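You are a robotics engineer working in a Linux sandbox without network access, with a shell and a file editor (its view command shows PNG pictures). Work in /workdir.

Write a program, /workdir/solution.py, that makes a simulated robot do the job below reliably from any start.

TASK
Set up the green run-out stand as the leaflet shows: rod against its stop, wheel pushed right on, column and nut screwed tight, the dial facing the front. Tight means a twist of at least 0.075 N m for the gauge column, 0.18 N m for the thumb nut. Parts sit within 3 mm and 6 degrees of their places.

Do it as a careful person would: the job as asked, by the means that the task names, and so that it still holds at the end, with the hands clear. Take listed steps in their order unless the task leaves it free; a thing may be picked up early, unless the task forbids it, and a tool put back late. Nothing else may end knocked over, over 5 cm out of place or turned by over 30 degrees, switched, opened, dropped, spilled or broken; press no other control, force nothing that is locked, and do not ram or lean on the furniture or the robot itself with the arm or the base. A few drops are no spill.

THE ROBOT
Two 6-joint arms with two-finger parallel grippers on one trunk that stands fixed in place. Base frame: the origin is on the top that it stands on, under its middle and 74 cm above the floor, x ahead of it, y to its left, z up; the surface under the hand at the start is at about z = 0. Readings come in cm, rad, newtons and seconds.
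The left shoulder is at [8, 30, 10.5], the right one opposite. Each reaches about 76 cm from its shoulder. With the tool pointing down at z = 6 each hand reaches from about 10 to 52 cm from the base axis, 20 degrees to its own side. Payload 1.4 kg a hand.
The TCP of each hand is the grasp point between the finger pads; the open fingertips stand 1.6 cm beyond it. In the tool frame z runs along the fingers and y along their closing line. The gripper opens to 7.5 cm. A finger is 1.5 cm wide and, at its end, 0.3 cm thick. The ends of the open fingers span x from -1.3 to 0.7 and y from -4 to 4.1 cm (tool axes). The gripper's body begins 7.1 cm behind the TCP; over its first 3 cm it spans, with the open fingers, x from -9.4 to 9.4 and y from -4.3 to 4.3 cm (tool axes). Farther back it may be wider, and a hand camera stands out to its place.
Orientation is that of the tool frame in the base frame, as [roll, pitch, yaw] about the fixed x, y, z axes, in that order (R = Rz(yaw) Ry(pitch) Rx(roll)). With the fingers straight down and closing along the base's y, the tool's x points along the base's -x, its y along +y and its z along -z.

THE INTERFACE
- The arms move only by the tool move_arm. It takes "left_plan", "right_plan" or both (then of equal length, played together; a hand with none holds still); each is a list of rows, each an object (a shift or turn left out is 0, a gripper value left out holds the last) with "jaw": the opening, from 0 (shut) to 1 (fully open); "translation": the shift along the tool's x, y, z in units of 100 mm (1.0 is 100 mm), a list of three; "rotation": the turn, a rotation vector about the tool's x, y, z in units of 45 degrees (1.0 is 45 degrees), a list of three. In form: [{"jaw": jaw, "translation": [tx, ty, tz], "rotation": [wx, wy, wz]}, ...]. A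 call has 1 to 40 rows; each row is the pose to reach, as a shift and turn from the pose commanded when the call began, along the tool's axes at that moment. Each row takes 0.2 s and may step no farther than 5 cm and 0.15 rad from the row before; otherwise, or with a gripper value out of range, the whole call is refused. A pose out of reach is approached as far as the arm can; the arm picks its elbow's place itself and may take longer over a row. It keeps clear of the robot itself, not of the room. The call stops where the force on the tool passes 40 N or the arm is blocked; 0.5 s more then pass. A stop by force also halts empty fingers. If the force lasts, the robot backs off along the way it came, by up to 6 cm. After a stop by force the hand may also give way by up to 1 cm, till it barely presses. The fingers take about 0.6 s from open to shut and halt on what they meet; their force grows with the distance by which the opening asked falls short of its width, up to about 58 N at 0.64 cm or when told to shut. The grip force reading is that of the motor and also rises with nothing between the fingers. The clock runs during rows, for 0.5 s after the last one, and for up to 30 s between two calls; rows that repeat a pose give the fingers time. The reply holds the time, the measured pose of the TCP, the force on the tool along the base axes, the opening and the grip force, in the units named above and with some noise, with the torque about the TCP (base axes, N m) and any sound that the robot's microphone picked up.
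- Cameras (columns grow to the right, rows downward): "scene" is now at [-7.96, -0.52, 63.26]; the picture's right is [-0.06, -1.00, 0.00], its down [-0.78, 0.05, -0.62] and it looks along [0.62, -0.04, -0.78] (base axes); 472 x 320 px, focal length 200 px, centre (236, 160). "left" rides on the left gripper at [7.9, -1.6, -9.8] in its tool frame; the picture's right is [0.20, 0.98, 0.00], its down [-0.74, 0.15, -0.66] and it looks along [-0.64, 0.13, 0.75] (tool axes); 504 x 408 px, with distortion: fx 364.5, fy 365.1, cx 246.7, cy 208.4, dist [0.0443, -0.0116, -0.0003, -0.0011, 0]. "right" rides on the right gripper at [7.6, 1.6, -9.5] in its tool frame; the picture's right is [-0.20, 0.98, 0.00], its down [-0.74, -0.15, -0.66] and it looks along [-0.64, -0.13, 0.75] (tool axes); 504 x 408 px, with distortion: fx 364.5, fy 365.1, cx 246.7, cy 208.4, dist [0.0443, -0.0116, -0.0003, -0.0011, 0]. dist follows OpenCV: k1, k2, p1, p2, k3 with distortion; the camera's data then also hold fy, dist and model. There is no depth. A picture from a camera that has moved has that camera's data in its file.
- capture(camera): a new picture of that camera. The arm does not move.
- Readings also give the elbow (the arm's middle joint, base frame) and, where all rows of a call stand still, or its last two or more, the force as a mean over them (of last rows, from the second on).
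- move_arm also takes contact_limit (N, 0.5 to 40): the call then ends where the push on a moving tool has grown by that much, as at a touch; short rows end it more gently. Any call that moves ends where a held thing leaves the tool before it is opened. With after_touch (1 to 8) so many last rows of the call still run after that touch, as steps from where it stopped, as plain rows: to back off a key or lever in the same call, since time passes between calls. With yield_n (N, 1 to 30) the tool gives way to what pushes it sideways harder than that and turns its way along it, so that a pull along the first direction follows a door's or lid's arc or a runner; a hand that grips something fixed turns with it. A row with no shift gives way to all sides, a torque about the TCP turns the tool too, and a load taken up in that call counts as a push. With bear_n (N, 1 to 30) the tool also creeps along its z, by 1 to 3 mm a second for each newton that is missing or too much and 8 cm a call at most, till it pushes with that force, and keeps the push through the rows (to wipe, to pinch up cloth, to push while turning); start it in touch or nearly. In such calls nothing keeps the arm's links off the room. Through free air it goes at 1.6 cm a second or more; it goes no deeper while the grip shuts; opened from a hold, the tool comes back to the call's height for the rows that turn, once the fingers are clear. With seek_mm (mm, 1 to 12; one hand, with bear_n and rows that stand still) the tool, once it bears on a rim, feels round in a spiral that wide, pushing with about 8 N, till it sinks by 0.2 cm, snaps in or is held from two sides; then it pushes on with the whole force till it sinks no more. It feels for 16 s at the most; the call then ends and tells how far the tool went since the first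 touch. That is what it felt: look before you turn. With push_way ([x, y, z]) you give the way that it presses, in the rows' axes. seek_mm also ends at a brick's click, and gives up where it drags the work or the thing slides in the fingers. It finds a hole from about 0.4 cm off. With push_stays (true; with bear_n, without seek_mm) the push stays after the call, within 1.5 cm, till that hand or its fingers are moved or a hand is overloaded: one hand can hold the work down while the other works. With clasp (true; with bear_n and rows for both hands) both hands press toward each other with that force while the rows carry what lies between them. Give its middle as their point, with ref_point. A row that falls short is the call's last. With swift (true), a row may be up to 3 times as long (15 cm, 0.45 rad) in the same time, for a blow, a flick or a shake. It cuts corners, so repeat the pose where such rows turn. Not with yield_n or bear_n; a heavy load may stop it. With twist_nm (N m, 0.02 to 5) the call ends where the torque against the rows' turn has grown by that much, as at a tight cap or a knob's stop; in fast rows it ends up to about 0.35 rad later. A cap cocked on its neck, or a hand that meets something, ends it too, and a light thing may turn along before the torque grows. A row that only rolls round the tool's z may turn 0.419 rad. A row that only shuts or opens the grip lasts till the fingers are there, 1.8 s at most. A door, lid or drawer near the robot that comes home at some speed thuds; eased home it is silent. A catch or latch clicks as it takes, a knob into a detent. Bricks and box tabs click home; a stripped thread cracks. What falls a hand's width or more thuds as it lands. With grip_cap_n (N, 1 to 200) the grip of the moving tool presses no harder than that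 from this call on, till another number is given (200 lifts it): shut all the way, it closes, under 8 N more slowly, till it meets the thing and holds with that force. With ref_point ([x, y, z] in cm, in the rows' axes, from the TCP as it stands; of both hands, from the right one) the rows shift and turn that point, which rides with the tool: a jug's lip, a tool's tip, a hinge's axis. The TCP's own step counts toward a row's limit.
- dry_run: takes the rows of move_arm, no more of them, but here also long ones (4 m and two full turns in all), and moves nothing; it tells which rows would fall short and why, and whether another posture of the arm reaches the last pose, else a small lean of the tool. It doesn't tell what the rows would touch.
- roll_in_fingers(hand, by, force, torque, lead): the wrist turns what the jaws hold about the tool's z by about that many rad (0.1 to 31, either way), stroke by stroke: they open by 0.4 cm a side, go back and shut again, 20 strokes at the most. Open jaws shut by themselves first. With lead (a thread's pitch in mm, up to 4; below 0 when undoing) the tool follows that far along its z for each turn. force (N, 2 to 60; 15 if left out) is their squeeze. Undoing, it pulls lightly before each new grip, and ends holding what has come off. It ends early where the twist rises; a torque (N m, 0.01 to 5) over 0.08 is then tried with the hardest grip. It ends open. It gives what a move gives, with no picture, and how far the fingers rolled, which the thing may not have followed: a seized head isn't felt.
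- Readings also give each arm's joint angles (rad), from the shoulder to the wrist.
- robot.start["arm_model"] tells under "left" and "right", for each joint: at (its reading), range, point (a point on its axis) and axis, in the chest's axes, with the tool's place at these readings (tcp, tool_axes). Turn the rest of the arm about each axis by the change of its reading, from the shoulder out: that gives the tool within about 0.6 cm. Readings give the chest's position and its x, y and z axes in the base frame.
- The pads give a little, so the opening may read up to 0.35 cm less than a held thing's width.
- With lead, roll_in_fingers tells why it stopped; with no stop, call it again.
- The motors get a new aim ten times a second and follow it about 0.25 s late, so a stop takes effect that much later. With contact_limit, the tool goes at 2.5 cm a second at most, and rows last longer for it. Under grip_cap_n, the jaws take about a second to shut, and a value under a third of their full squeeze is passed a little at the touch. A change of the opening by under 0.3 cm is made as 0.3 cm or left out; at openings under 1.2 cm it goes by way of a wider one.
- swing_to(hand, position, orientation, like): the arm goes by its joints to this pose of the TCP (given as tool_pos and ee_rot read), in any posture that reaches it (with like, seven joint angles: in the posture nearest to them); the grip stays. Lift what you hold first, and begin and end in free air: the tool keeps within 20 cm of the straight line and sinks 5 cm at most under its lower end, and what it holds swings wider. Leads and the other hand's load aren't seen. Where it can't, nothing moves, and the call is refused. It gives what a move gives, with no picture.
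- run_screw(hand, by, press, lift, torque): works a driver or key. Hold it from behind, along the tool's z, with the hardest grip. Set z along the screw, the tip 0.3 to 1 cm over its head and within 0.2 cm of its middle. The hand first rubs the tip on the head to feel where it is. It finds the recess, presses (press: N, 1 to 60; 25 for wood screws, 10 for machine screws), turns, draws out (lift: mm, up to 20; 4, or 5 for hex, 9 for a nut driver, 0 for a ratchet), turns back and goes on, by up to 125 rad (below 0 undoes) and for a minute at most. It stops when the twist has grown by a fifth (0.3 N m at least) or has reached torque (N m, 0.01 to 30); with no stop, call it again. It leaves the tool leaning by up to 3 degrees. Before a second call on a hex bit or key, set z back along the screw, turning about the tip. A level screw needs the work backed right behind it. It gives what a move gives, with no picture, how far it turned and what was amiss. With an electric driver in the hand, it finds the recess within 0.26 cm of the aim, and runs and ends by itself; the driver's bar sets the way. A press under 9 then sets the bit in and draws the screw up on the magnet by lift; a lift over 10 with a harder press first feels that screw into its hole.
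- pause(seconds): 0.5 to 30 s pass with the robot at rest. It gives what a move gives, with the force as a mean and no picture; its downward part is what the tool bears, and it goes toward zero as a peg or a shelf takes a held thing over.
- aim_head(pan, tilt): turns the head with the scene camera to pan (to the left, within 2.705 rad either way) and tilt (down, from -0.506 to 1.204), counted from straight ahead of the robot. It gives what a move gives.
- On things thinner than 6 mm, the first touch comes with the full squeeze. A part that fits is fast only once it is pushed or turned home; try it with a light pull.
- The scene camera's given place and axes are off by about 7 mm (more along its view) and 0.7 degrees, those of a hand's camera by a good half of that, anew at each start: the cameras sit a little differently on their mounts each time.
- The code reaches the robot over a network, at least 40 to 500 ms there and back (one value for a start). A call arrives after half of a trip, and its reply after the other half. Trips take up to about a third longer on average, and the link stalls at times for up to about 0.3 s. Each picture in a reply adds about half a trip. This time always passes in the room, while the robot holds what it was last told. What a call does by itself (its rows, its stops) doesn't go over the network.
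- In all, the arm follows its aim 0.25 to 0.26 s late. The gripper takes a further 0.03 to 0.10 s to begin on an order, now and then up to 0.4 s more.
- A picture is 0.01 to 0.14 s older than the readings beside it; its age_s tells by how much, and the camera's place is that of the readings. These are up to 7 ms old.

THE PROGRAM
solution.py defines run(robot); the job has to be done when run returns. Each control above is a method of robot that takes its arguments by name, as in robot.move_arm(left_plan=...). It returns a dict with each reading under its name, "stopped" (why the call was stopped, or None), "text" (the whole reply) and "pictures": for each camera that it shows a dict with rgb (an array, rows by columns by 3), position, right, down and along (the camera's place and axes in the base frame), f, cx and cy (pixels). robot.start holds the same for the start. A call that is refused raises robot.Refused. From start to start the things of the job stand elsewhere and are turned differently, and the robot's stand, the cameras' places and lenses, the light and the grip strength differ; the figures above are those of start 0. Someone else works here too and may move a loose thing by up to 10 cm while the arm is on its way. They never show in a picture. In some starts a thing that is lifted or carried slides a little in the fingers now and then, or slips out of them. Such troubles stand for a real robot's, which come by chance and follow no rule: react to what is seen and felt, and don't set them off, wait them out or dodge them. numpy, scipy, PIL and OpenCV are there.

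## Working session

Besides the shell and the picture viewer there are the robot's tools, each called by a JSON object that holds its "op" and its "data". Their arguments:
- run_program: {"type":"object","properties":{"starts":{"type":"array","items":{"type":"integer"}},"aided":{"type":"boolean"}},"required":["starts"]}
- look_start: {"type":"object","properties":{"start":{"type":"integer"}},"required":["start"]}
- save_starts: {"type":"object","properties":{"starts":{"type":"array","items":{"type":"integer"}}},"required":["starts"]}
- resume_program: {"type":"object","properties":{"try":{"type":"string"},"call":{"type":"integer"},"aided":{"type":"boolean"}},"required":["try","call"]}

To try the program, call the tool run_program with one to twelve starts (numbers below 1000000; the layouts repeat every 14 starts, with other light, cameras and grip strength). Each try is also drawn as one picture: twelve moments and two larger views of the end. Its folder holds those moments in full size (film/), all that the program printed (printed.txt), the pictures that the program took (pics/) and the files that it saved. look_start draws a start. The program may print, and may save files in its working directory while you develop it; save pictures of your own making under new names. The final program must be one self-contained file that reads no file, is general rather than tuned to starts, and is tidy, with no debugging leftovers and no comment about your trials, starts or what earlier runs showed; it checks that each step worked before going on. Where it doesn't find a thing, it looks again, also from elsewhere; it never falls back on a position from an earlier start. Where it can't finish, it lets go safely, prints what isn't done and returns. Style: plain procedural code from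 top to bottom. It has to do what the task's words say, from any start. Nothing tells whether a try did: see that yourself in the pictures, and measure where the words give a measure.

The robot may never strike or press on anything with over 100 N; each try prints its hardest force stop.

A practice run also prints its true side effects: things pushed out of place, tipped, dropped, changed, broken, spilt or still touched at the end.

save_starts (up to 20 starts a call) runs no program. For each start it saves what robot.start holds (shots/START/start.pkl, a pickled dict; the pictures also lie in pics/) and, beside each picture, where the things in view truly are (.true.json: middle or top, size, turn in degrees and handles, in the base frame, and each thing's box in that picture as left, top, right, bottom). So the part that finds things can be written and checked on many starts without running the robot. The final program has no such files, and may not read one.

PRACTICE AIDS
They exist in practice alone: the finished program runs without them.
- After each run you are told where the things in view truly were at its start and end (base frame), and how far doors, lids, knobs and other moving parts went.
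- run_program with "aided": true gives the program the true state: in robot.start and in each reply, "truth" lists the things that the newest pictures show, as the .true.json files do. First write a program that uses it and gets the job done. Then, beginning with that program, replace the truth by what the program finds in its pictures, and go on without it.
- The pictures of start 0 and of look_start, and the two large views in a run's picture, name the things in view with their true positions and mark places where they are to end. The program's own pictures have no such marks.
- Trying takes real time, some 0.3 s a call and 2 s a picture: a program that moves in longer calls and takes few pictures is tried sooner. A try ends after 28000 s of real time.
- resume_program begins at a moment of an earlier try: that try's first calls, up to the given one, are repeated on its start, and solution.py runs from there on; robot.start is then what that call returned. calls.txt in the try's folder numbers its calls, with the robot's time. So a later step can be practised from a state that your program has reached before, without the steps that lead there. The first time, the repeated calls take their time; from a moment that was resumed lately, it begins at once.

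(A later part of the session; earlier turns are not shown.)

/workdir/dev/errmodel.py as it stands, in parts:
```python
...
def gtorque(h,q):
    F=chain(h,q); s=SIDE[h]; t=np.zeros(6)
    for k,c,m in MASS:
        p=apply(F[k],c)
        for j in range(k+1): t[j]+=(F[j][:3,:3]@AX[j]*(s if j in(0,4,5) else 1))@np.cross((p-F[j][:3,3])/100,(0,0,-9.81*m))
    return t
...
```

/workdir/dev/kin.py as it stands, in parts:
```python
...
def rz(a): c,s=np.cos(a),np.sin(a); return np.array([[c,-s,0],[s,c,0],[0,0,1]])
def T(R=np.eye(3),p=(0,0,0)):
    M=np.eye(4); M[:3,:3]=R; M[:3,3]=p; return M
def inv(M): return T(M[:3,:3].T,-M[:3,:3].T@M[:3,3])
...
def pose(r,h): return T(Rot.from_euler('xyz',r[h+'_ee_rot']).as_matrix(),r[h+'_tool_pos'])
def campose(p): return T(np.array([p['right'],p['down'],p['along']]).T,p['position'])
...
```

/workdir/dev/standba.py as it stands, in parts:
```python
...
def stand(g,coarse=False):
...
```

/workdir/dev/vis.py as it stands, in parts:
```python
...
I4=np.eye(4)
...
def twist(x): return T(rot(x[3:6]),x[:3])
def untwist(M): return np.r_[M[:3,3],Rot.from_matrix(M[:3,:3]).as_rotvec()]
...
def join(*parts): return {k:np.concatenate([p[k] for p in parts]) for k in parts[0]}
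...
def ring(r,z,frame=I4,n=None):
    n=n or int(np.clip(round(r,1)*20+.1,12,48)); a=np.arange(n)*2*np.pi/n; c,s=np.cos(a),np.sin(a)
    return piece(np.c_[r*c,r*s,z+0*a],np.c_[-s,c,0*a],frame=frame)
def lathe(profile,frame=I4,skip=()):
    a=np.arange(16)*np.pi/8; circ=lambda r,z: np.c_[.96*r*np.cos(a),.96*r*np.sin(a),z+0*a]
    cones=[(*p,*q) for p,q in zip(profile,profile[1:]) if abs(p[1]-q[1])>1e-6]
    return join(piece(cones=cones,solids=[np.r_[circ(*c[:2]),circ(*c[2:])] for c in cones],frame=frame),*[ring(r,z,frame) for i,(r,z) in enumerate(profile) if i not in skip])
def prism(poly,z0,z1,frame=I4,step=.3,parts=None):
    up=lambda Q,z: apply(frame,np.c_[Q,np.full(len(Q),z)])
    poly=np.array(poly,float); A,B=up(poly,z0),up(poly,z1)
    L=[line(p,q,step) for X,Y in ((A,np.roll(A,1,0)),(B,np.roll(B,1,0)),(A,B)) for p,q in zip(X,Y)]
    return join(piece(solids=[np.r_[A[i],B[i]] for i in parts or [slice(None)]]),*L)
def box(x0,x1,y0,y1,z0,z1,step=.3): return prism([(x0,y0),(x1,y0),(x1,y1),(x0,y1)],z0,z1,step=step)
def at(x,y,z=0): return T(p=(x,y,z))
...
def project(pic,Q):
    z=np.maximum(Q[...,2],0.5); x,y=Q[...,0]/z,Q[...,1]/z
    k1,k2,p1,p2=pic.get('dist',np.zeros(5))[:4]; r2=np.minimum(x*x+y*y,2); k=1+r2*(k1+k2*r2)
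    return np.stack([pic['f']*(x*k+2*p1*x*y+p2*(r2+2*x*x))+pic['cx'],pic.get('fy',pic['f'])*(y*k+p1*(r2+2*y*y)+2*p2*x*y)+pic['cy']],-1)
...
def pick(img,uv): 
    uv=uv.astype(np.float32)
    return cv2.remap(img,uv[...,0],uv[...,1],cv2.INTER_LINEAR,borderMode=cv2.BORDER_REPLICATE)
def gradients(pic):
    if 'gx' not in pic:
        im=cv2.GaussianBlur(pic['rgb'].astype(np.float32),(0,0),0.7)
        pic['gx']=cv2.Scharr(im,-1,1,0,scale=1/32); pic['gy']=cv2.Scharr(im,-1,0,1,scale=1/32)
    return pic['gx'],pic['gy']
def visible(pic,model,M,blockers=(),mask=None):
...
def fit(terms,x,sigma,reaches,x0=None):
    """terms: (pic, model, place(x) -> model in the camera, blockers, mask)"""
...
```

View /workdir/tmp/a.png

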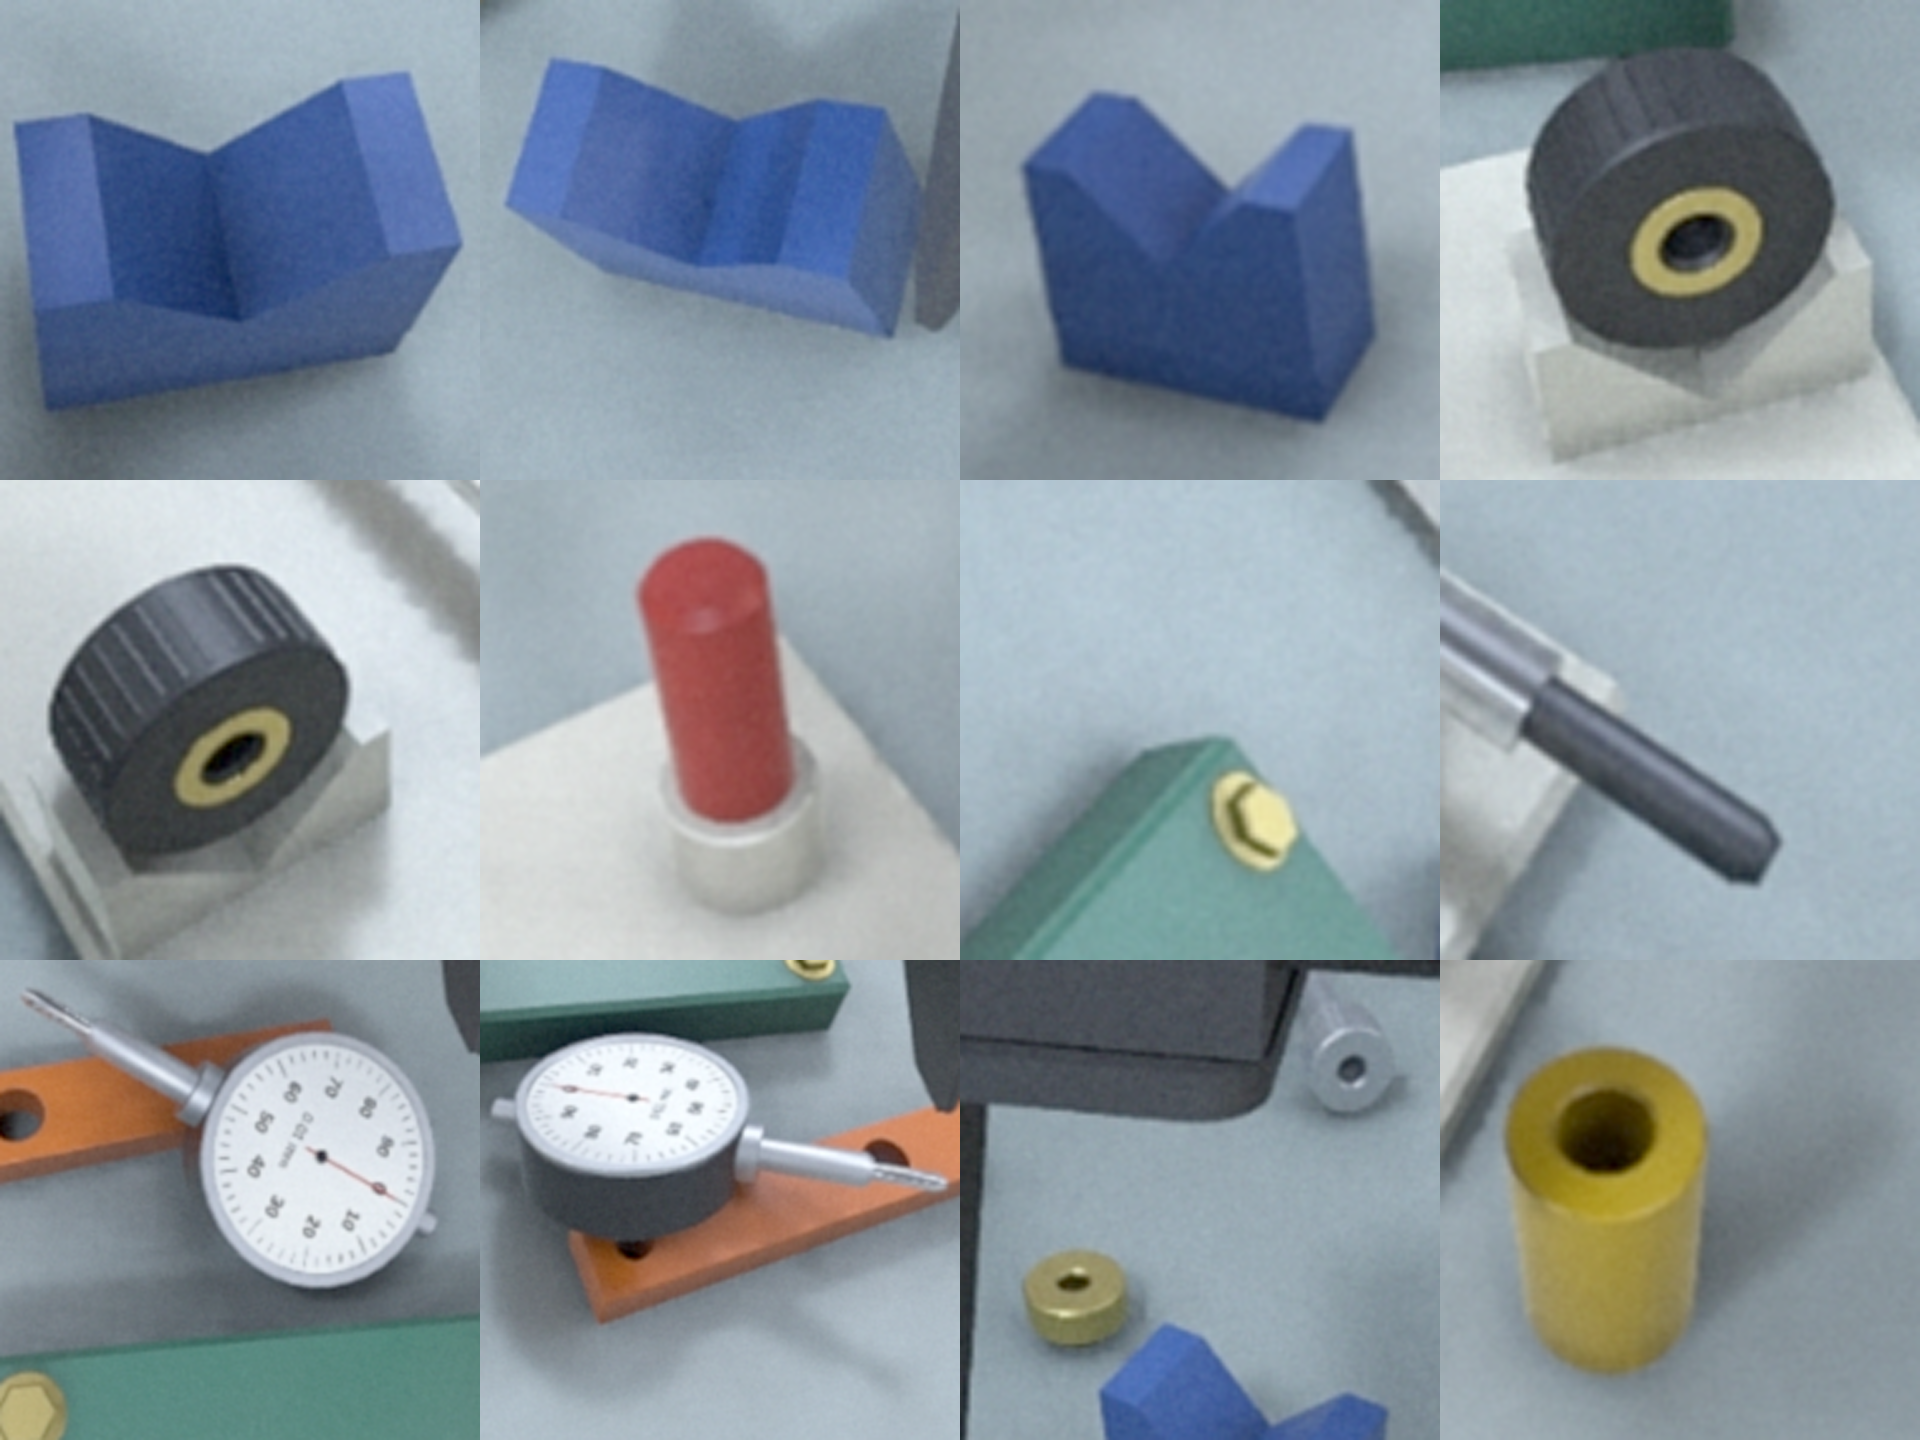

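```bash
cd /workdir/dev; cat >> vis.py <<'E'
def edge_field(pic,blur=0):
    if 'field' not in pic:
        gx,gy=gradients(pic); a,b,c=(gx*gx).sum(2),(gy*gy).sum(2),(gx*gy).sum(2)
        pic['field']={0:np.dstack([a-b,2*c])/(a+b+16)[...,None]}
    if blur not in pic['field']: pic['field'][blur]=cv2.GaussianBlur(pic['field'][0],(0,0),blur)
    return pic['field'][blur]
def match(pic,model,M,moves,blockers=(),mask=None,blur=0,most=200):
    """mean edge agreement of the model at M @ move, for small moves"""
    P,uv,n,ok=visible(pic,model,M,blockers,mask); k=np.nonzero(ok)[0]
    if len(k)<5: return np.zeros(len(moves)),0
    k=k[::len(k)//most+1]; P,n=P[k],n[k]; A=M@moves
    uv=project(pic,P@A[:,:3,:3].transpose(0,2,1)+A[:,None,:3,3])
    return (pick(edge_field(pic,blur),uv)*np.c_[n[:,0]**2-n[:,1]**2,2*n[:,0]*n[:,1]]).sum(2).mean(1),ok.sum()
def shifts(*axes):
    g=np.stack(np.meshgrid(*axes,indexing='ij'),-1).reshape(-1,len(axes)); M=np.tile(I4,(len(g),1,1)); M[:,:len(axes),3]=g
    return M
E
cat > parts0.py <<'E'
from vis import *
XZ=T(np.array([[0,0,1.],[1,0,0],[0,1,0]]))   # polygon (y, z), extruded along x
def vee(g): a,zv=g['a'],g['zv']; L,H,W=g['L'],g['H'],g['W']; return prism([(0,0),(L,0),(L,H),(a,H),(0,zv),(-a,H),(-L,H),(-L,0)][1:],-W,W,XZ,parts=([0,1,2,3,6],[0,3,4,5,6]))
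def sleeve(g): return join(lathe([(g['r'],0),(g['r'],g['h']-g['c']),(g['r']-g['c'],g['h'])],skip=(2,)),ring(g['b'],g['h']))
def arm(g): return join(box(g['x0'],g['x1'],-g['w'],g['w'],0,g['h']),ring(g['r0'],g['h']),ring(g['r1'],g['h'],at(g['xd'],0)),ring(g['r2'],g['h'],at(g['xp'],0)))
def nut(g): return join(lathe([(g['r'],0),(g['r'],g['h']-g['c']),(g['r']-g['c'],g['h'])],skip=(1,)),ring(g['b'],g['h']))
G=dict(vee=dict(a=1.9,zv=2.7,L=2.8,H=4.6,W=1.3),sleeve=dict(r=1.3,h=5,c=.03,b=.63),arm=dict(x0=-8.2,x1=5.9,w=1.1,h=1.4,r0=.63,r1=.45,r2=.35,xd=-7,xp=4.6),nut=dict(r=1.4,h=1.6,c=.08,b=.45))
E
cat > truestand.py <<'E'
from parts0 import *; import pickle
np.set_printoptions(precision=3,suppress=True,linewidth=170)
V,g=pickle.load(open('/workdir/tmp/stand.pkl','rb')); ims=[]
for run,B in (('004_start0',T(rz(0),(30,-3,0))),('004_start6',T(rz(0),(31,-4,0)))):
    W=[v for v in V if v['run']==run and v['f']['good']/v['f']['total']>.6]; tr={}
    for v in W:
        for t in v['truth']: tr[(t['name'],*t['centre'])]=t
    A=[];Bq=[]
    for t in tr.values():
        nm={'height sleeve':'sleeve','thumb nut':'nut','gauge arm':'arm','dowelled vee block':'vee'}.get(t['name'])
        if not nm: continue
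        model=globals()[nm](G[nm]); best=(-1,)
        for flip in ((90,-90) if nm=='arm' else (0,)):
            M0=T(rz(np.radians(t['yaw']+flip)),(*t['centre'][:2],0))@at(1.15*(nm=='arm'),0); N=inv(B)@M0; mv=shifts(np.arange(-3,3,.1),np.arange(-3,3,.1)); sc=0; n=0
            for v in W: a,k=match(v['pic'],model,v['M']@N,mv,(),v['mask'],1.0,40); sc=sc+a*k; n+=k
            if n: best=max(best,(sc.max()/n,n,N@mv[sc.argmax()],M0),key=lambda b:b[0])
        if best[0]<0: continue
        N,M0=best[2:]; f=fit([(v['pic'],model,lambda x,v=v:v['M']@N@twist(x),(),v['mask']) for v in W],np.zeros(6),[1,1,1,.001,.001,.1],(4,3,2,2)); N=N@twist(f['x'])
        print(run,nm,best[:2],f['good'],f['total'],untwist(N),untwist(M0))
        if f['good']>.6*f['total'] and f['total']>100: A.append(N[:2,3]); Bq.append(M0[:2,3])
    A,Bq=np.array(A),np.array(Bq); a=(A-A.mean(0))@[1,1j]; b=(Bq-Bq.mean(0))@[1,1j]; z=(b*a.conj()).sum()/(abs(a)**2).sum(); yaw=np.angle(z)
    print('stand',Bq.mean(0)-rz(yaw)[:2,:2]@A.mean(0),yaw,'scale',abs(z),abs(b-z*a))
    for v in W:
        for k in ('gx','gy','field'): v['pic'].pop(k,0)
E
export OMP_NUM_THREADS=1 OPENBLAS_NUM_THREADS=1; time python3 truestand.py
```

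```text
004_start0 vee (np.float64(0.6416037178023057), np.int64(221)) 191 209 [-13.886  22.366  -0.015   0.      0.      1.106] [16.1   18.8    0.     0.     0.     1.117]
004_start0 vee (np.float64(0.6544335734781788), np.int64(313)) 268 292 [-2.986 34.135  0.006 -0.    -0.     1.646] [27.    30.6    0.     0.     0.     1.658]
004_start0 sleeve (np.float64(0.6819929826474167), np.int64(1213)) 1043 1208 [ 17.439 -13.737  -0.034   0.     -0.     -1.535] [ 47.4   -17.2     0.      0.      0.     -1.536]
004_start0 arm (np.float64(0.7523730342286463), np.int64(1591)) 1643 1775 [ 14.818 -25.219   0.013  -0.      0.001   0.003] [ 44.85 -28.8    0.     0.     0.     0.  ]
004_start0 nut (np.float64(0.629312677041605), np.int64(253)) 219 289 [ -0.448 -24.597  -0.031  -0.      0.      0.838] [ 29.5   -28.2     0.      0.      0.      0.838]
stand [29.982 -3.55 ] 0.00030974241940159256 scale 1.0003614887630106 [0.026 0.017 0.092 0.046 0.06 ]
004_start6 vee (np.float64(0.6363613814451314), np.int64(94)) 100 114 [-11.002  18.389   0.063   0.     -0.      2.902] [19.    14.9    0.     0.     0.     2.897]
004_start6 vee (np.float64(0.7277373946160136), np.int64(81)) 105 117 [-0.683 45.051  0.014 -0.     0.    -0.384] [29.3   41.5    0.     0.     0.    -0.384]
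004_start6 sleeve (np.float64(0.7936212197130399), np.int64(1805)) 1609 1734 [  8.283 -23.919  -0.037  -0.001   0.      1.554] [ 38.3   -27.4     0.      0.      0.      1.553]
004_start6 arm (np.float64(0.7593676710662363), np.int64(3085)) 2937 3125 [18.419 14.165 -0.034 -0.     0.     1.505] [48.38  10.647  0.     0.     0.     1.501]
004_start6 nut (np.float64(0.6398446668873636), np.int64(392)) 283 401 [ -5.502 -25.271  -0.     -0.     -0.     -0.576] [ 24.5   -28.8     0.      0.      0.     -0.576]
stand [29.995 -3.514] 0.0003731321505869522 scale 0.9994700640424493 [0.037 0.016 0.022 0.021 0.03 ]
real	0m2.666s
user	0m2.318s
sys	0m0.294s
```

```bash
cd /workdir/dev; cat > errmodel2.py <<'E'
exec(open('errmodel.py').read().split("for run in")[0])
for run,B in (('004_start0',at(29.99,-3.54)),('004_start6',at(30,-3.51))):
  for h in SIDE:
    W=[v for v in V if v['run']==run and v['cam']==h]
    mt=inv(pose(W[0]['read'],h))@campose(W[0]['pic']); mt[:3,:3]=Rot.from_matrix(mt[:3,:3]).as_matrix()
    W=[v for v in W if v['f']['good']/v['f']['total']>.6]
    for v in W:
        v['R']=campose(v['pic'])@inv(mt); v['q']=ik(h,v['R']); v['T']=B@inv(v['M'])@inv(mt); v['t']=gtorque(h,v['q'])
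    print(run,h)
    for v in W[:9]: print(v['q'].round(2),'dp',(v['T'][:3,3]-v['R'][:3,3]).round(2),'tool',(untwist(inv(v['R'])@v['T'])*[1,1,1,57,57,57]).round(2),'dq',ik(h,v['T'])-v['q'])
E
python3 errmodel2.py
```

```text
004_start0 left
[ 0.43  0.06  1.58  1.44  1.26 -1.06] dp [ 0.02 -0.56 -0.12] tool [-0.5  -0.01  0.29 -3.86  0.75 -0.44] dq [ 0.043 -0.041  0.046 -0.071  0.05   0.068]
[ 0.95 -0.11  1.76  1.26  1.61  0.33] dp [-0.15 -1.27 -0.19] tool [-0.54 -1.12  0.36 -1.56 -3.73 -1.44] dq [ 0.061 -0.012  0.022 -0.056  0.065  0.081]
[ 0.8  -0.09  1.91  0.9   1.51  1.67] dp [-0.04 -1.01  0.11] tool [ 0.79 -0.6   0.23  3.03 -2.44 -1.13] dq [ 0.056 -0.018  0.025 -0.055  0.074  0.071]
[ 0.7  -0.05  1.8   1.08  1.21  1.01] dp [-0.14 -1.05 -0.37] tool [ 0.32 -0.71  0.81  0.8  -3.76 -0.19] dq [ 0.056 -0.029  0.038 -0.075  0.069  0.074]
[0.6  0.17 1.45 1.42 1.16 0.57] dp [-0.15 -0.93 -0.63] tool [-0.01 -0.62  0.95 -0.85 -3.84 -0.11] dq [ 0.047 -0.039  0.055 -0.085  0.057  0.071]
[1.06 0.32 1.29 1.4  1.7  1.1 ] dp [-0.29 -1.42 -0.35] tool [ 0.42 -1.38  0.37  1.13 -3.78 -1.56] dq [ 0.049 -0.006  0.023 -0.056  0.059  0.069]
[0.56 0.35 1.36 1.39 1.11 1.  ] dp [-0.14 -0.77 -0.76] tool [ 0.11 -0.38  1.01  0.78 -3.99 -0.15] dq [ 0.038 -0.045  0.068 -0.094  0.056  0.067]
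[0.68 0.34 1.31 1.46 1.34 0.17] dp [-0.04 -0.96 -0.59] tool [-0.44 -0.69  0.77 -2.3  -3.37 -0.71] dq [ 0.041 -0.032  0.052 -0.08   0.054  0.065]
[ 0.58 -0.01  1.78  1.12  1.17  0.64] dp [-0.1  -0.91 -0.4 ] tool [ 0.1  -0.63  0.76 -0.56 -3.76 -0.14] dq [ 0.051 -0.036  0.043 -0.075  0.063  0.072]
004_start0 right
[0.62 0.05 1.59 1.28 1.12 0.45] dp [-0.21 -1.8   0.36] tool [ 0.6  -1.32 -1.15  1.21  4.31  0.48] dq [-0.047  0.038 -0.054  0.126 -0.018 -0.083]
[ 0.88 -0.03  1.59  1.38  1.5   0.33] dp [-0.21 -2.2   0.3 ] tool [ 1.27 -1.68 -0.74  1.04  5.48 -1.38] dq [-0.048  0.026 -0.035  0.111 -0.017 -0.08 ]
[ 1.19  0.17  1.62  1.32  2.08 -0.23] dp [ 0.91 -2.53  0.59] tool [ 2.37 -1.36  0.31 -2.18  5.22 -4.36] dq [-0.061  0.007 -0.014  0.086 -0.011 -0.091]
[ 0.83 -0.25  1.94  1.12  1.67 -0.47] dp [ 0.18 -2.46 -0.1 ] tool [ 2.29 -0.88 -0.28 -3.33  4.57 -2.48] dq [-0.083  0.024 -0.026  0.094 -0.033 -0.115]
[ 0.38  0.14  1.57  1.44  1.09 -0.69] dp [ 0.26 -1.83  0.58] tool [ 1.18 -0.75 -1.34 -3.21  2.35  0.42] dq [-0.063  0.062 -0.08   0.128 -0.01  -0.1  ]
[1.11 0.1  1.58 1.4  1.86 0.38] dp [ 0.1  -2.37  0.41] tool [ 1.43 -1.93 -0.17  1.25  5.64 -3.21] dq [-0.044  0.015 -0.017  0.094 -0.014 -0.072]
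[ 0.79  0.17  1.48  1.38  1.52 -0.05] dp [ 0.04 -2.26  0.54] tool [ 1.59 -1.49 -0.8  -1.01  5.28 -1.42] dq [-0.052  0.032 -0.049  0.114 -0.013 -0.083]
[0.88 0.34 1.29 1.46 1.55 0.66] dp [-0.09 -1.86  0.62] tool [ 0.47 -1.76 -0.73  2.66  4.75 -1.35] dq [-0.034  0.041 -0.067  0.122 -0.012 -0.061]
[0.51 0.24 1.45 1.44 1.11 0.07] dp [-0.01 -1.71  0.86] tool [ 0.77 -1.   -1.43 -0.64  4.1   0.45] dq [-0.047  0.048 -0.076  0.132 -0.012 -0.081]
004_start6 left
[ 0.64  0.2   1.42  1.4   1.27 -0.83] dp [-0.34  0.52  0.07] tool [ 0.51 -0.32 -0.19 -1.66  0.16 -4.05] dq [-0.002 -0.032  0.036 -0.022  0.022  0.075]
[1.09 0.13 1.51 1.28 1.64 0.47] dp [-0.82 -0.1  -0.23] tool [ 0.65 -0.55  0.1  -1.   -1.37 -4.22] dq [ 0.03  -0.03   0.043 -0.023  0.034  0.103]
[0.96 0.13 1.69 0.89 1.57 1.83] dp [-0.49 -0.42  0.1 ] tool [ 0.64  0.06 -0.07  1.01 -1.22 -3.78] dq [ 0.034 -0.017  0.021 -0.014  0.04   0.097]
[0.88 0.14 1.6  1.03 1.27 1.19] dp [-0.61 -0.21 -0.01] tool [ 0.64 -0.02  0.11  0.09 -1.67 -3.67] dq [ 0.028 -0.033  0.038 -0.024  0.037  0.094]
[0.78 0.35 1.22 1.39 1.19 0.75] dp [-0.64 -0.15 -0.04] tool [ 0.62 -0.14  0.18 -0.49 -1.72 -3.73] dq [ 0.021 -0.043  0.056 -0.037  0.032  0.093]
[0.72 0.52 1.11 1.39 1.12 1.17] dp [-0.4  -0.3   0.03] tool [ 0.47 -0.09  0.18  0.18 -1.66 -3.77] dq [ 0.018 -0.036  0.047 -0.033  0.029  0.092]
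[0.77 0.15 1.61 1.05 1.22 0.84] dp [-0.55 -0.02  0.01] tool [ 0.55 -0.02  0.01 -0.34 -1.7  -3.86] dq [ 0.018 -0.039  0.045 -0.026  0.033  0.091]
[1.26 0.16 1.5  1.36 1.87 0.52] dp [-0.91 -0.09 -0.38] tool [ 0.67 -0.72  0.07 -1.01 -1.34 -4.53] dq [ 0.034 -0.023  0.041 -0.018  0.032  0.112]
[ 1.05 -0.02  1.85  0.91  1.84 -1.17] dp [-0.51  0.5   0.16] tool [ 0.16 -0.56 -0.45 -1.26  0.73 -4.07] dq [ 0.013 -0.026  0.024 -0.009  0.026  0.08 ]
004_start6 right
[ 0.52 -0.44  2.06  1.18  1.55 -0.77] dp [0.01 0.24 0.83] tool [-0.44 -0.11 -0.73  3.57  0.66 -2.79] dq [ 0.07  -0.026 -0.003 -0.005  0.077  0.016]
[ 0.95 -0.17  1.85  1.36  1.85  0.22] dp [-0.07  0.85  0.58] tool [-0.6   0.53 -0.64  2.85 -3.22 -2.06] dq [ 0.074 -0.004 -0.011 -0.007  0.07   0.027]
[ 0.58 -0.02  1.69  1.38  1.5  -0.26] dp [0.09 0.41 0.45] tool [-0.41  0.22 -0.4   3.78 -1.14 -2.87] dq [ 0.055 -0.022  0.002 -0.019  0.065  0.005]
[0.72 0.11 1.58 1.4  1.55 0.49] dp [-0.02  0.6   0.21] tool [-0.12  0.6  -0.18  1.84 -3.84 -2.81] dq [ 0.055 -0.02   0.005 -0.028  0.065  0.005]
[0.93 0.01 1.6  1.29 1.67 1.78] dp [-0.31  1.02  0.47] tool [ 0.95  0.54 -0.38 -3.25 -3.3  -2.63] dq [ 0.068 -0.001 -0.013 -0.02   0.086  0.014]
[1.1  0.03 1.6  1.41 1.82 1.12] dp [-0.34  1.13  0.37] tool [ 0.27  1.11 -0.48 -0.68 -4.55 -2.38] dq [ 0.071  0.006 -0.017 -0.015  0.075  0.019]
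[ 0.63 -0.31  1.97  1.19  1.46  0.4 ] dp [-0.08  0.45  0.32] tool [-0.09  0.51 -0.2   2.05 -3.48 -3.11] dq [ 0.075 -0.027  0.004 -0.023  0.081  0.02 ]
[ 1.11 -0.16  1.75  1.41  1.79  0.96] dp [-0.22  1.03  0.35] tool [-0.02  1.05 -0.37 -0.07 -4.57 -2.42] dq [ 0.079  0.004 -0.014 -0.017  0.078  0.026]
[ 0.62 -0.16  1.89  1.15  1.29  0.55] dp [-0.15  0.45  0.07] tool [ 0.1   0.46  0.1   1.76 -3.59 -3.45] dq [ 0.063 -0.031  0.011 -0.034  0.077  0.011]
```

```bash
cd /workdir/dev; cat > errmodel2.py <<'E'
exec(open('errmodel.py').read().split("for run in")[0])
import sys
D=[]
for run,B in (('004_start0',at(29.99,-3.54)),('004_start6',at(30,-3.51))):
  for h in SIDE:
    W=[v for v in V if v['run']==run and v['cam']==h]
    mt=inv(pose(W[0]['read'],h))@campose(W[0]['pic']); mt[:3,:3]=Rot.from_matrix(mt[:3,:3]).as_matrix()
    for v in W: v['R']=campose(v['pic'])@inv(mt); v['q']=ik(h,v['R']); v['t']=gtorque(h,v['q'])
    W[0]['dir']=np.zeros(6)
    for a,b in zip(W,W[1:]): b['dir']=np.sign(b['q']-a['q'])
    W=[v for v in W if v['f']['good']/v['f']['total']>.6]; D.append((run,B,h,mt,W))
e=1e-6
for name,bt,br,tt,sag,dr in (('base t',2,e,.25,e,e),('tool t',e,e,2,e,e),('base t, r',2,.02,.25,e,e),('base t+sag',2,e,.25,.01,e),('base t+sag+dir',2,e,.25,.01,.003)):
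    print(name)
    for run,B,h,mt,W in D:
        sg=np.r_[[.05]*6,[tt]*3,[.007]*3,[bt]*3,[br]*3,[sag]*6,[dr]*6]
        def res(y):
            return np.array([untwist(inv(v['M'])@inv(twist(y[12:18])@fk(h,v['q']+y[:6]+y[18:24]*v['t']+y[24:30]*v['dir'])@twist(y[6:12])@mt)@B) for v in W])
        f=least_squares(lambda x:np.r_[(res(x*sg)/[.04,.04,.04,.001,.001,.001]).ravel(),x],np.zeros(len(sg)),max_nfev=8); y=f.x*sg; r=res(y)
        print('  rms',(np.sqrt((r**2).mean(0))*[10,10,10,57,57,57]).round(2),'dq',y[:6],'tool',y[6:9].round(2),'base',y[12:15].round(2),*[y[k:k+n] for k,n in ((15,3),(18,6),(24,6)) if abs(y[k:k+n]).max()>1e-4])
E
export OMP_NUM_THREADS=1 OPENBLAS_NUM_THREADS=1;python3 errmodel2.py
```

```text
base t
  rms [0.69 0.53 0.75 0.08 0.07 0.1 ] dq [-0.002  0.004 -0.009 -0.044  0.045  0.019] tool [ 0.03  0.09 -0.02] base [-1.5  -0.74 -0.37]
  rms [1.15 0.78 1.26 0.09 0.18 0.16] dq [-0.027  0.008 -0.003  0.091 -0.02  -0.058] tool [ 1.06 -0.04 -1.03] base [ 1.64  0.5  -0.61]
  rms [0.79 0.67 1.15 0.09 0.09 0.14] dq [-0.01  -0.004  0.015 -0.024  0.018  0.06 ] tool [ 0.49  0.13 -0.64] base [-0.83 -0.4  -0.34]
  rms [0.4  0.36 0.5  0.1  0.1  0.1 ] dq [ 0.015  0.    -0.009 -0.029  0.065 -0.034] tool [ 0.21  0.07 -0.33] base [-0.95  0.69 -0.09]
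tool t
  rms [1.41 1.5  1.51 0.45 0.33 0.23] dq [ 0.035 -0.016  0.033 -0.067  0.05   0.053] tool [ 0.14 -0.22 -0.15] base [-0. -0.  0.]
  rms [1.73 1.87 2.58 0.21 0.28 0.18] dq [-0.044  0.054 -0.061  0.103 -0.018 -0.073] tool [ 0.76 -0.26 -0.21] base [ 0. -0.  0.]
  rms [1.05 0.87 1.42 0.26 0.18 0.18] dq [ 0.012 -0.012  0.042 -0.043  0.024  0.081] tool [ 0.51 -0.01 -0.72] base [-0. -0. -0.]
  rms [1.05 0.94 0.87 0.26 0.3  0.15] dq [ 0.043 -0.011  0.013 -0.04   0.067 -0.009] tool [ 0.23  0.44 -0.54] base [-0.  0. -0.]
base t, r
  rms [0.56 0.37 0.23 0.05 0.05 0.09] dq [ 0.008  0.007 -0.001 -0.055  0.037  0.03 ] tool [-0.03  0.07  0.18] base [-1.12 -0.19 -0.24] [ 0.008 -0.01   0.002]
  rms [0.7  0.29 0.24 0.06 0.09 0.08] dq [-0.016  0.007  0.005  0.086 -0.036 -0.04 ] tool [ 1.01 -0.05 -1.14] base [ 2.33 -0.23 -1.14] [-0.016 -0.018  0.004]
  rms [0.56 0.49 0.22 0.06 0.04 0.1 ] dq [ 0.003  0.009  0.003 -0.022  0.004  0.078] tool [ 0.41  0.11 -0.44] base [-0.16  0.5  -0.63] [ 0.011 -0.02   0.   ]
  rms [0.41 0.31 0.24 0.06 0.09 0.08] dq [ 0.018  0.007 -0.003 -0.036  0.062 -0.03 ] tool [ 0.16  0.09 -0.35] base [-0.82  0.51 -0.03] [ 0.001 -0.009  0.001]
base t+sag
  rms [0.66 0.52 0.75 0.07 0.07 0.1 ] dq [-0.002  0.    -0.017 -0.039  0.045  0.019] tool [ 0.04  0.09 -0.  ] base [-1.47 -0.77 -0.49] [ 0.     0.     0.001  0.003  0.001 -0.   ]
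  rms [0.97 0.86 1.16 0.12 0.14 0.16] dq [-0.027  0.018 -0.045  0.094 -0.019 -0.058] tool [ 1.03 -0.03 -0.78] base [ 1.43  0.29 -0.43] [ 0.    -0.     0.006  0.003 -0.002 -0.   ]
  rms [0.81 0.66 1.12 0.09 0.09 0.14] dq [-0.01  -0.007  0.018 -0.027  0.018  0.06 ] tool [ 0.49  0.13 -0.59] base [-0.83 -0.44 -0.22] [ 0.     0.     0.001 -0.001  0.004  0.   ]
  rms [0.41 0.36 0.48 0.07 0.09 0.09] dq [ 0.015 -0.001 -0.002 -0.035  0.065 -0.035] tool [ 0.21  0.07 -0.54] base [-0.94  0.71 -0.17] [-0.     0.    -0.    -0.001 -0.011 -0.   ]
base t+sag+dir
  rms [0.57 0.56 0.72 0.07 0.06 0.1 ] dq [-0.002  0.002 -0.03  -0.042  0.045  0.019] tool [0.04 0.09 0.02] base [-1.51 -0.71 -0.38] [ 0.     0.001  0.003  0.001  0.    -0.   ] [-0.001 -0.001 -0.001  0.    -0.    -0.   ]
  rms [0.9  0.79 1.08 0.13 0.12 0.14] dq [-0.026  0.025 -0.064  0.104 -0.019 -0.057] tool [ 1.03 -0.04 -0.75] base [ 1.38  0.2  -0.64] [ 0.    -0.     0.006  0.001  0.001  0.   ] [-0.001  0.002  0.002  0.     0.001  0.001]
  rms [0.67 0.47 1.06 0.07 0.09 0.12] dq [-0.01  -0.001  0.001 -0.032  0.019  0.061] tool [ 0.51  0.12 -0.62] base [-0.85 -0.34 -0.09] [ 0.    -0.     0.004 -0.004  0.002 -0.   ] [-0.002 -0.    -0.001 -0.001 -0.001 -0.001]
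  rms [0.37 0.36 0.48 0.08 0.08 0.09] dq [ 0.015 -0.     0.001 -0.035  0.065 -0.034] tool [ 0.21  0.07 -0.5 ] base [-0.96  0.7  -0.14] [ 0.     0.    -0.001  0.    -0.009  0.   ] [ 0.     0.     0.001  0.     0.001 -0.   ]
```

```bash
cd /workdir; ls; ls dev tmp runs; cat dev/kin.py dev/harness.py
```

```text
dev
pics
runs
shots
solution.py
start0
tmp
dev:
__pycache__
errmodel.py
errmodel2.py
harness.py
kin.py
parts0.py
standba.py
truestand.py
vis.py

runs:
002_start1
003_start0
004_start0
004_start6
005_start12
005_start7

tmp:
a.png
b.png
fing.py
fing2.py
m0.png
m1.png
m2.png
m3.png
mm.py
mont.py
sm.py
stand.pkl
t.py
import numpy as np
from scipy.spatial.transform import Rotation as Rot
SIDE={'left':1.0,'right':-1.0}
def rot(v): return Rot.from_rotvec(v).as_matrix()
def rx(a): c,s=np.cos(a),np.sin(a); return np.array([[1,0,0],[0,c,-s],[0,s,c]])
def ry(a): c,s=np.cos(a),np.sin(a); return np.array([[c,0,s],[0,1,0],[-s,0,c]])
def rz(a): c,s=np.cos(a),np.sin(a); return np.array([[c,-s,0],[s,c,0],[0,0,1]])
def T(R=np.eye(3),p=(0,0,0)):
    M=np.eye(4); M[:3,:3]=R; M[:3,3]=p; return M
def inv(M): return T(M[:3,:3].T,-M[:3,:3].T@M[:3,3])
LO=np.array([-2.583,-1.536,0.035,-1.536,0.035,-2.059]); HI=np.array([3.019,2.059,3.054,1.536,3.107,2.059])
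def q6(r,h): q=r[h+'_joint angles']; return np.array([q[0],q[1],q[3],q[4],q[5],q[6]])
def q7(q): return [q[0],q[1],0.0,q[2],q[3],q[4],q[5]]
def chain(h,q):
    s=SIDE[h]
    F=[T(rz(-s*q[0]),(6,30*s,10.5))]
    F.append(F[-1]@T(ry(q[1]),(2,0,0)))
    F.append(F[-1]@T(ry(q[2]),(0,0,26.4)))
    F.append(F[-1]@T(ry(q[3]),(-6,0,24.5)))
    F.append(F[-1]@T(rx(-s*(q[4]-np.pi/2)),(0,0,7.4)))
    F.append(F[-1]@T(rz(-s*q[5]),(0,0,0)))
    F.append(F[-1]@T(np.eye(3),(4.4,0,16.63)))
    return F
def fk(h,q): return chain(h,q)[-1]
def ik(h,M):
    s=SIDE[h]; R=M[:3,:3]
    W=M[:3,3]-R@np.array([4.4,0,16.63])-(6,30*s,10.5)
    a=np.arctan2(W[1],W[0]); L=rz(-a)@R; z=L[:,2]
    pitch=np.arctan2(z[0],z[2])%(2*np.pi); b=-np.arcsin(np.clip(z[1],-1,1))
    K=(ry(pitch)@rx(b)).T@L; c=np.arctan2(K[1,0],K[0,0])
    u=np.hypot(W[0],W[1])-2-7.4*np.sin(pitch); v=W[2]-7.4*np.cos(pitch)
    l1,l2=26.4,np.hypot(24.5,6)
    ce=(u*u+v*v-l1*l1-l2*l2)/(2*l1*l2)
    if abs(ce)>1: return None
    e=np.arccos(ce); q2=np.arctan2(u,v)-np.arctan2(l2*np.sin(e),l1+l2*np.cos(e)); q3=e+np.arctan2(6,24.5)
    return np.array([-s*a,q2,q3,pitch-q2-q3,np.pi/2-s*b,-s*c])
def margin(h,M):
    q=ik(h,M)
    if q is None: return -1
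    return min((q-LO).min(),(HI-q).min(),q[2]-0.24-0.15)
def pose(r,h): return T(Rot.from_euler('xyz',r[h+'_ee_rot']).as_matrix(),r[h+'_tool_pos'])
def campose(p): return T(np.array([p['right'],p['down'],p['along']]).T,p['position'])
DOWN=np.diag([-1.,1,-1])
def ori(yaw,pitch,spin=0): return rz(np.radians(yaw))@ry(-np.radians(pitch))@DOWN@rz(np.radians(spin))
import pickle, numpy as np, time
from kin import *
class Log:
    def __init__(s, robot):
        s.r=robot; s.last=robot.start; s.shots=[]; s.cmd={h:pose(robot.start,h) for h in SIDE}
    def swing(s,h,M,verbose=True):
        t0=s.last['time']
        try:
            r=s.r.swing_to(hand=h,position=[float(x) for x in M[:3,3]],orientation=[float(x) for x in Rot.from_matrix(M[:3,:3]).as_euler('xyz')],like=[float(x) for x in q7(ik(h,M))])
        except s.r.Refused as e:
            print('refused',e); return None
        s.last=r; s.cmd[h]=M
        if verbose: print('swing',h,np.round(M[:3,3],1),'dt',round(r['time']-t0,1),'dq',np.round(q6(r,h)-ik(h,M),3),'dp',np.round(pose(r,h)[:3,3]-M[:3,3],2),r['stopped'])
        return r
    def go(s,h,M,jaw=None,step=3,hold=1,verbose=True,**kw):
        D=inv(s.cmd[h])@M; t=D[:3,3]; w=Rot.from_matrix(D[:3,:3]).as_rotvec()
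        n=int(max(np.linalg.norm(t)/step,np.linalg.norm(w)/0.12))+1
        rows=[dict(translation=[float(x) for x in t*k/n/10],rotation=[float(x) for x in w*k/n/(np.pi/4)]) for k in range(1,n+1)]
        rows+=[dict(rows[-1]) for _ in range(hold)]
        if jaw is not None:
            for x in rows: x['jaw']=jaw
        t0=s.last['time']
        r=s.r.move_arm(**{h+'_plan':rows},**kw); s.last=r; s.cmd[h]=M
        if verbose: print('go',h,np.round(M[:3,3],2),'dt',round(r['time']-t0,1),'dq',np.round(q6(r,h)-ik(h,M),3),'dp',np.round(pose(r,h)[:3,3]-M[:3,3],2),r['stopped'],r[h+'_ft_force'],r[h+'_torque'],r[h+'_grip_width'])
        return r
    def snap(s,cam,tag=''):
        r=s.r.capture(camera=cam)
        s.shots.append(dict(cam=cam,tag=tag,pic=r['pictures'][cam],read={k:v for k,v in s.last.items() if k not in('pictures','arm_model')},truth=r.get('truth'),cmd=dict(s.cmd)))
        return r['pictures'][cam]
    def save(s): pickle.dump(s.shots,open('shots.pkl','wb'))
def mount(h): 
    s=SIDE[h]; return T(np.array([[0.203*s,-0.738,-0.643],[0.979,0.153*s,0.133*s],[0,-0.657,0.754]]),(7.8,-1.6*s,-9.8))
def view(h,P,R,d,px=(0,-0.18)):
    m=mount(h); ray=np.array([px[0],px[1],1.]); ray/=np.linalg.norm(ray)
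    return T(R,np.array(P)-R@(m[:3,3]+m[:3,:3]@ray*d))
```

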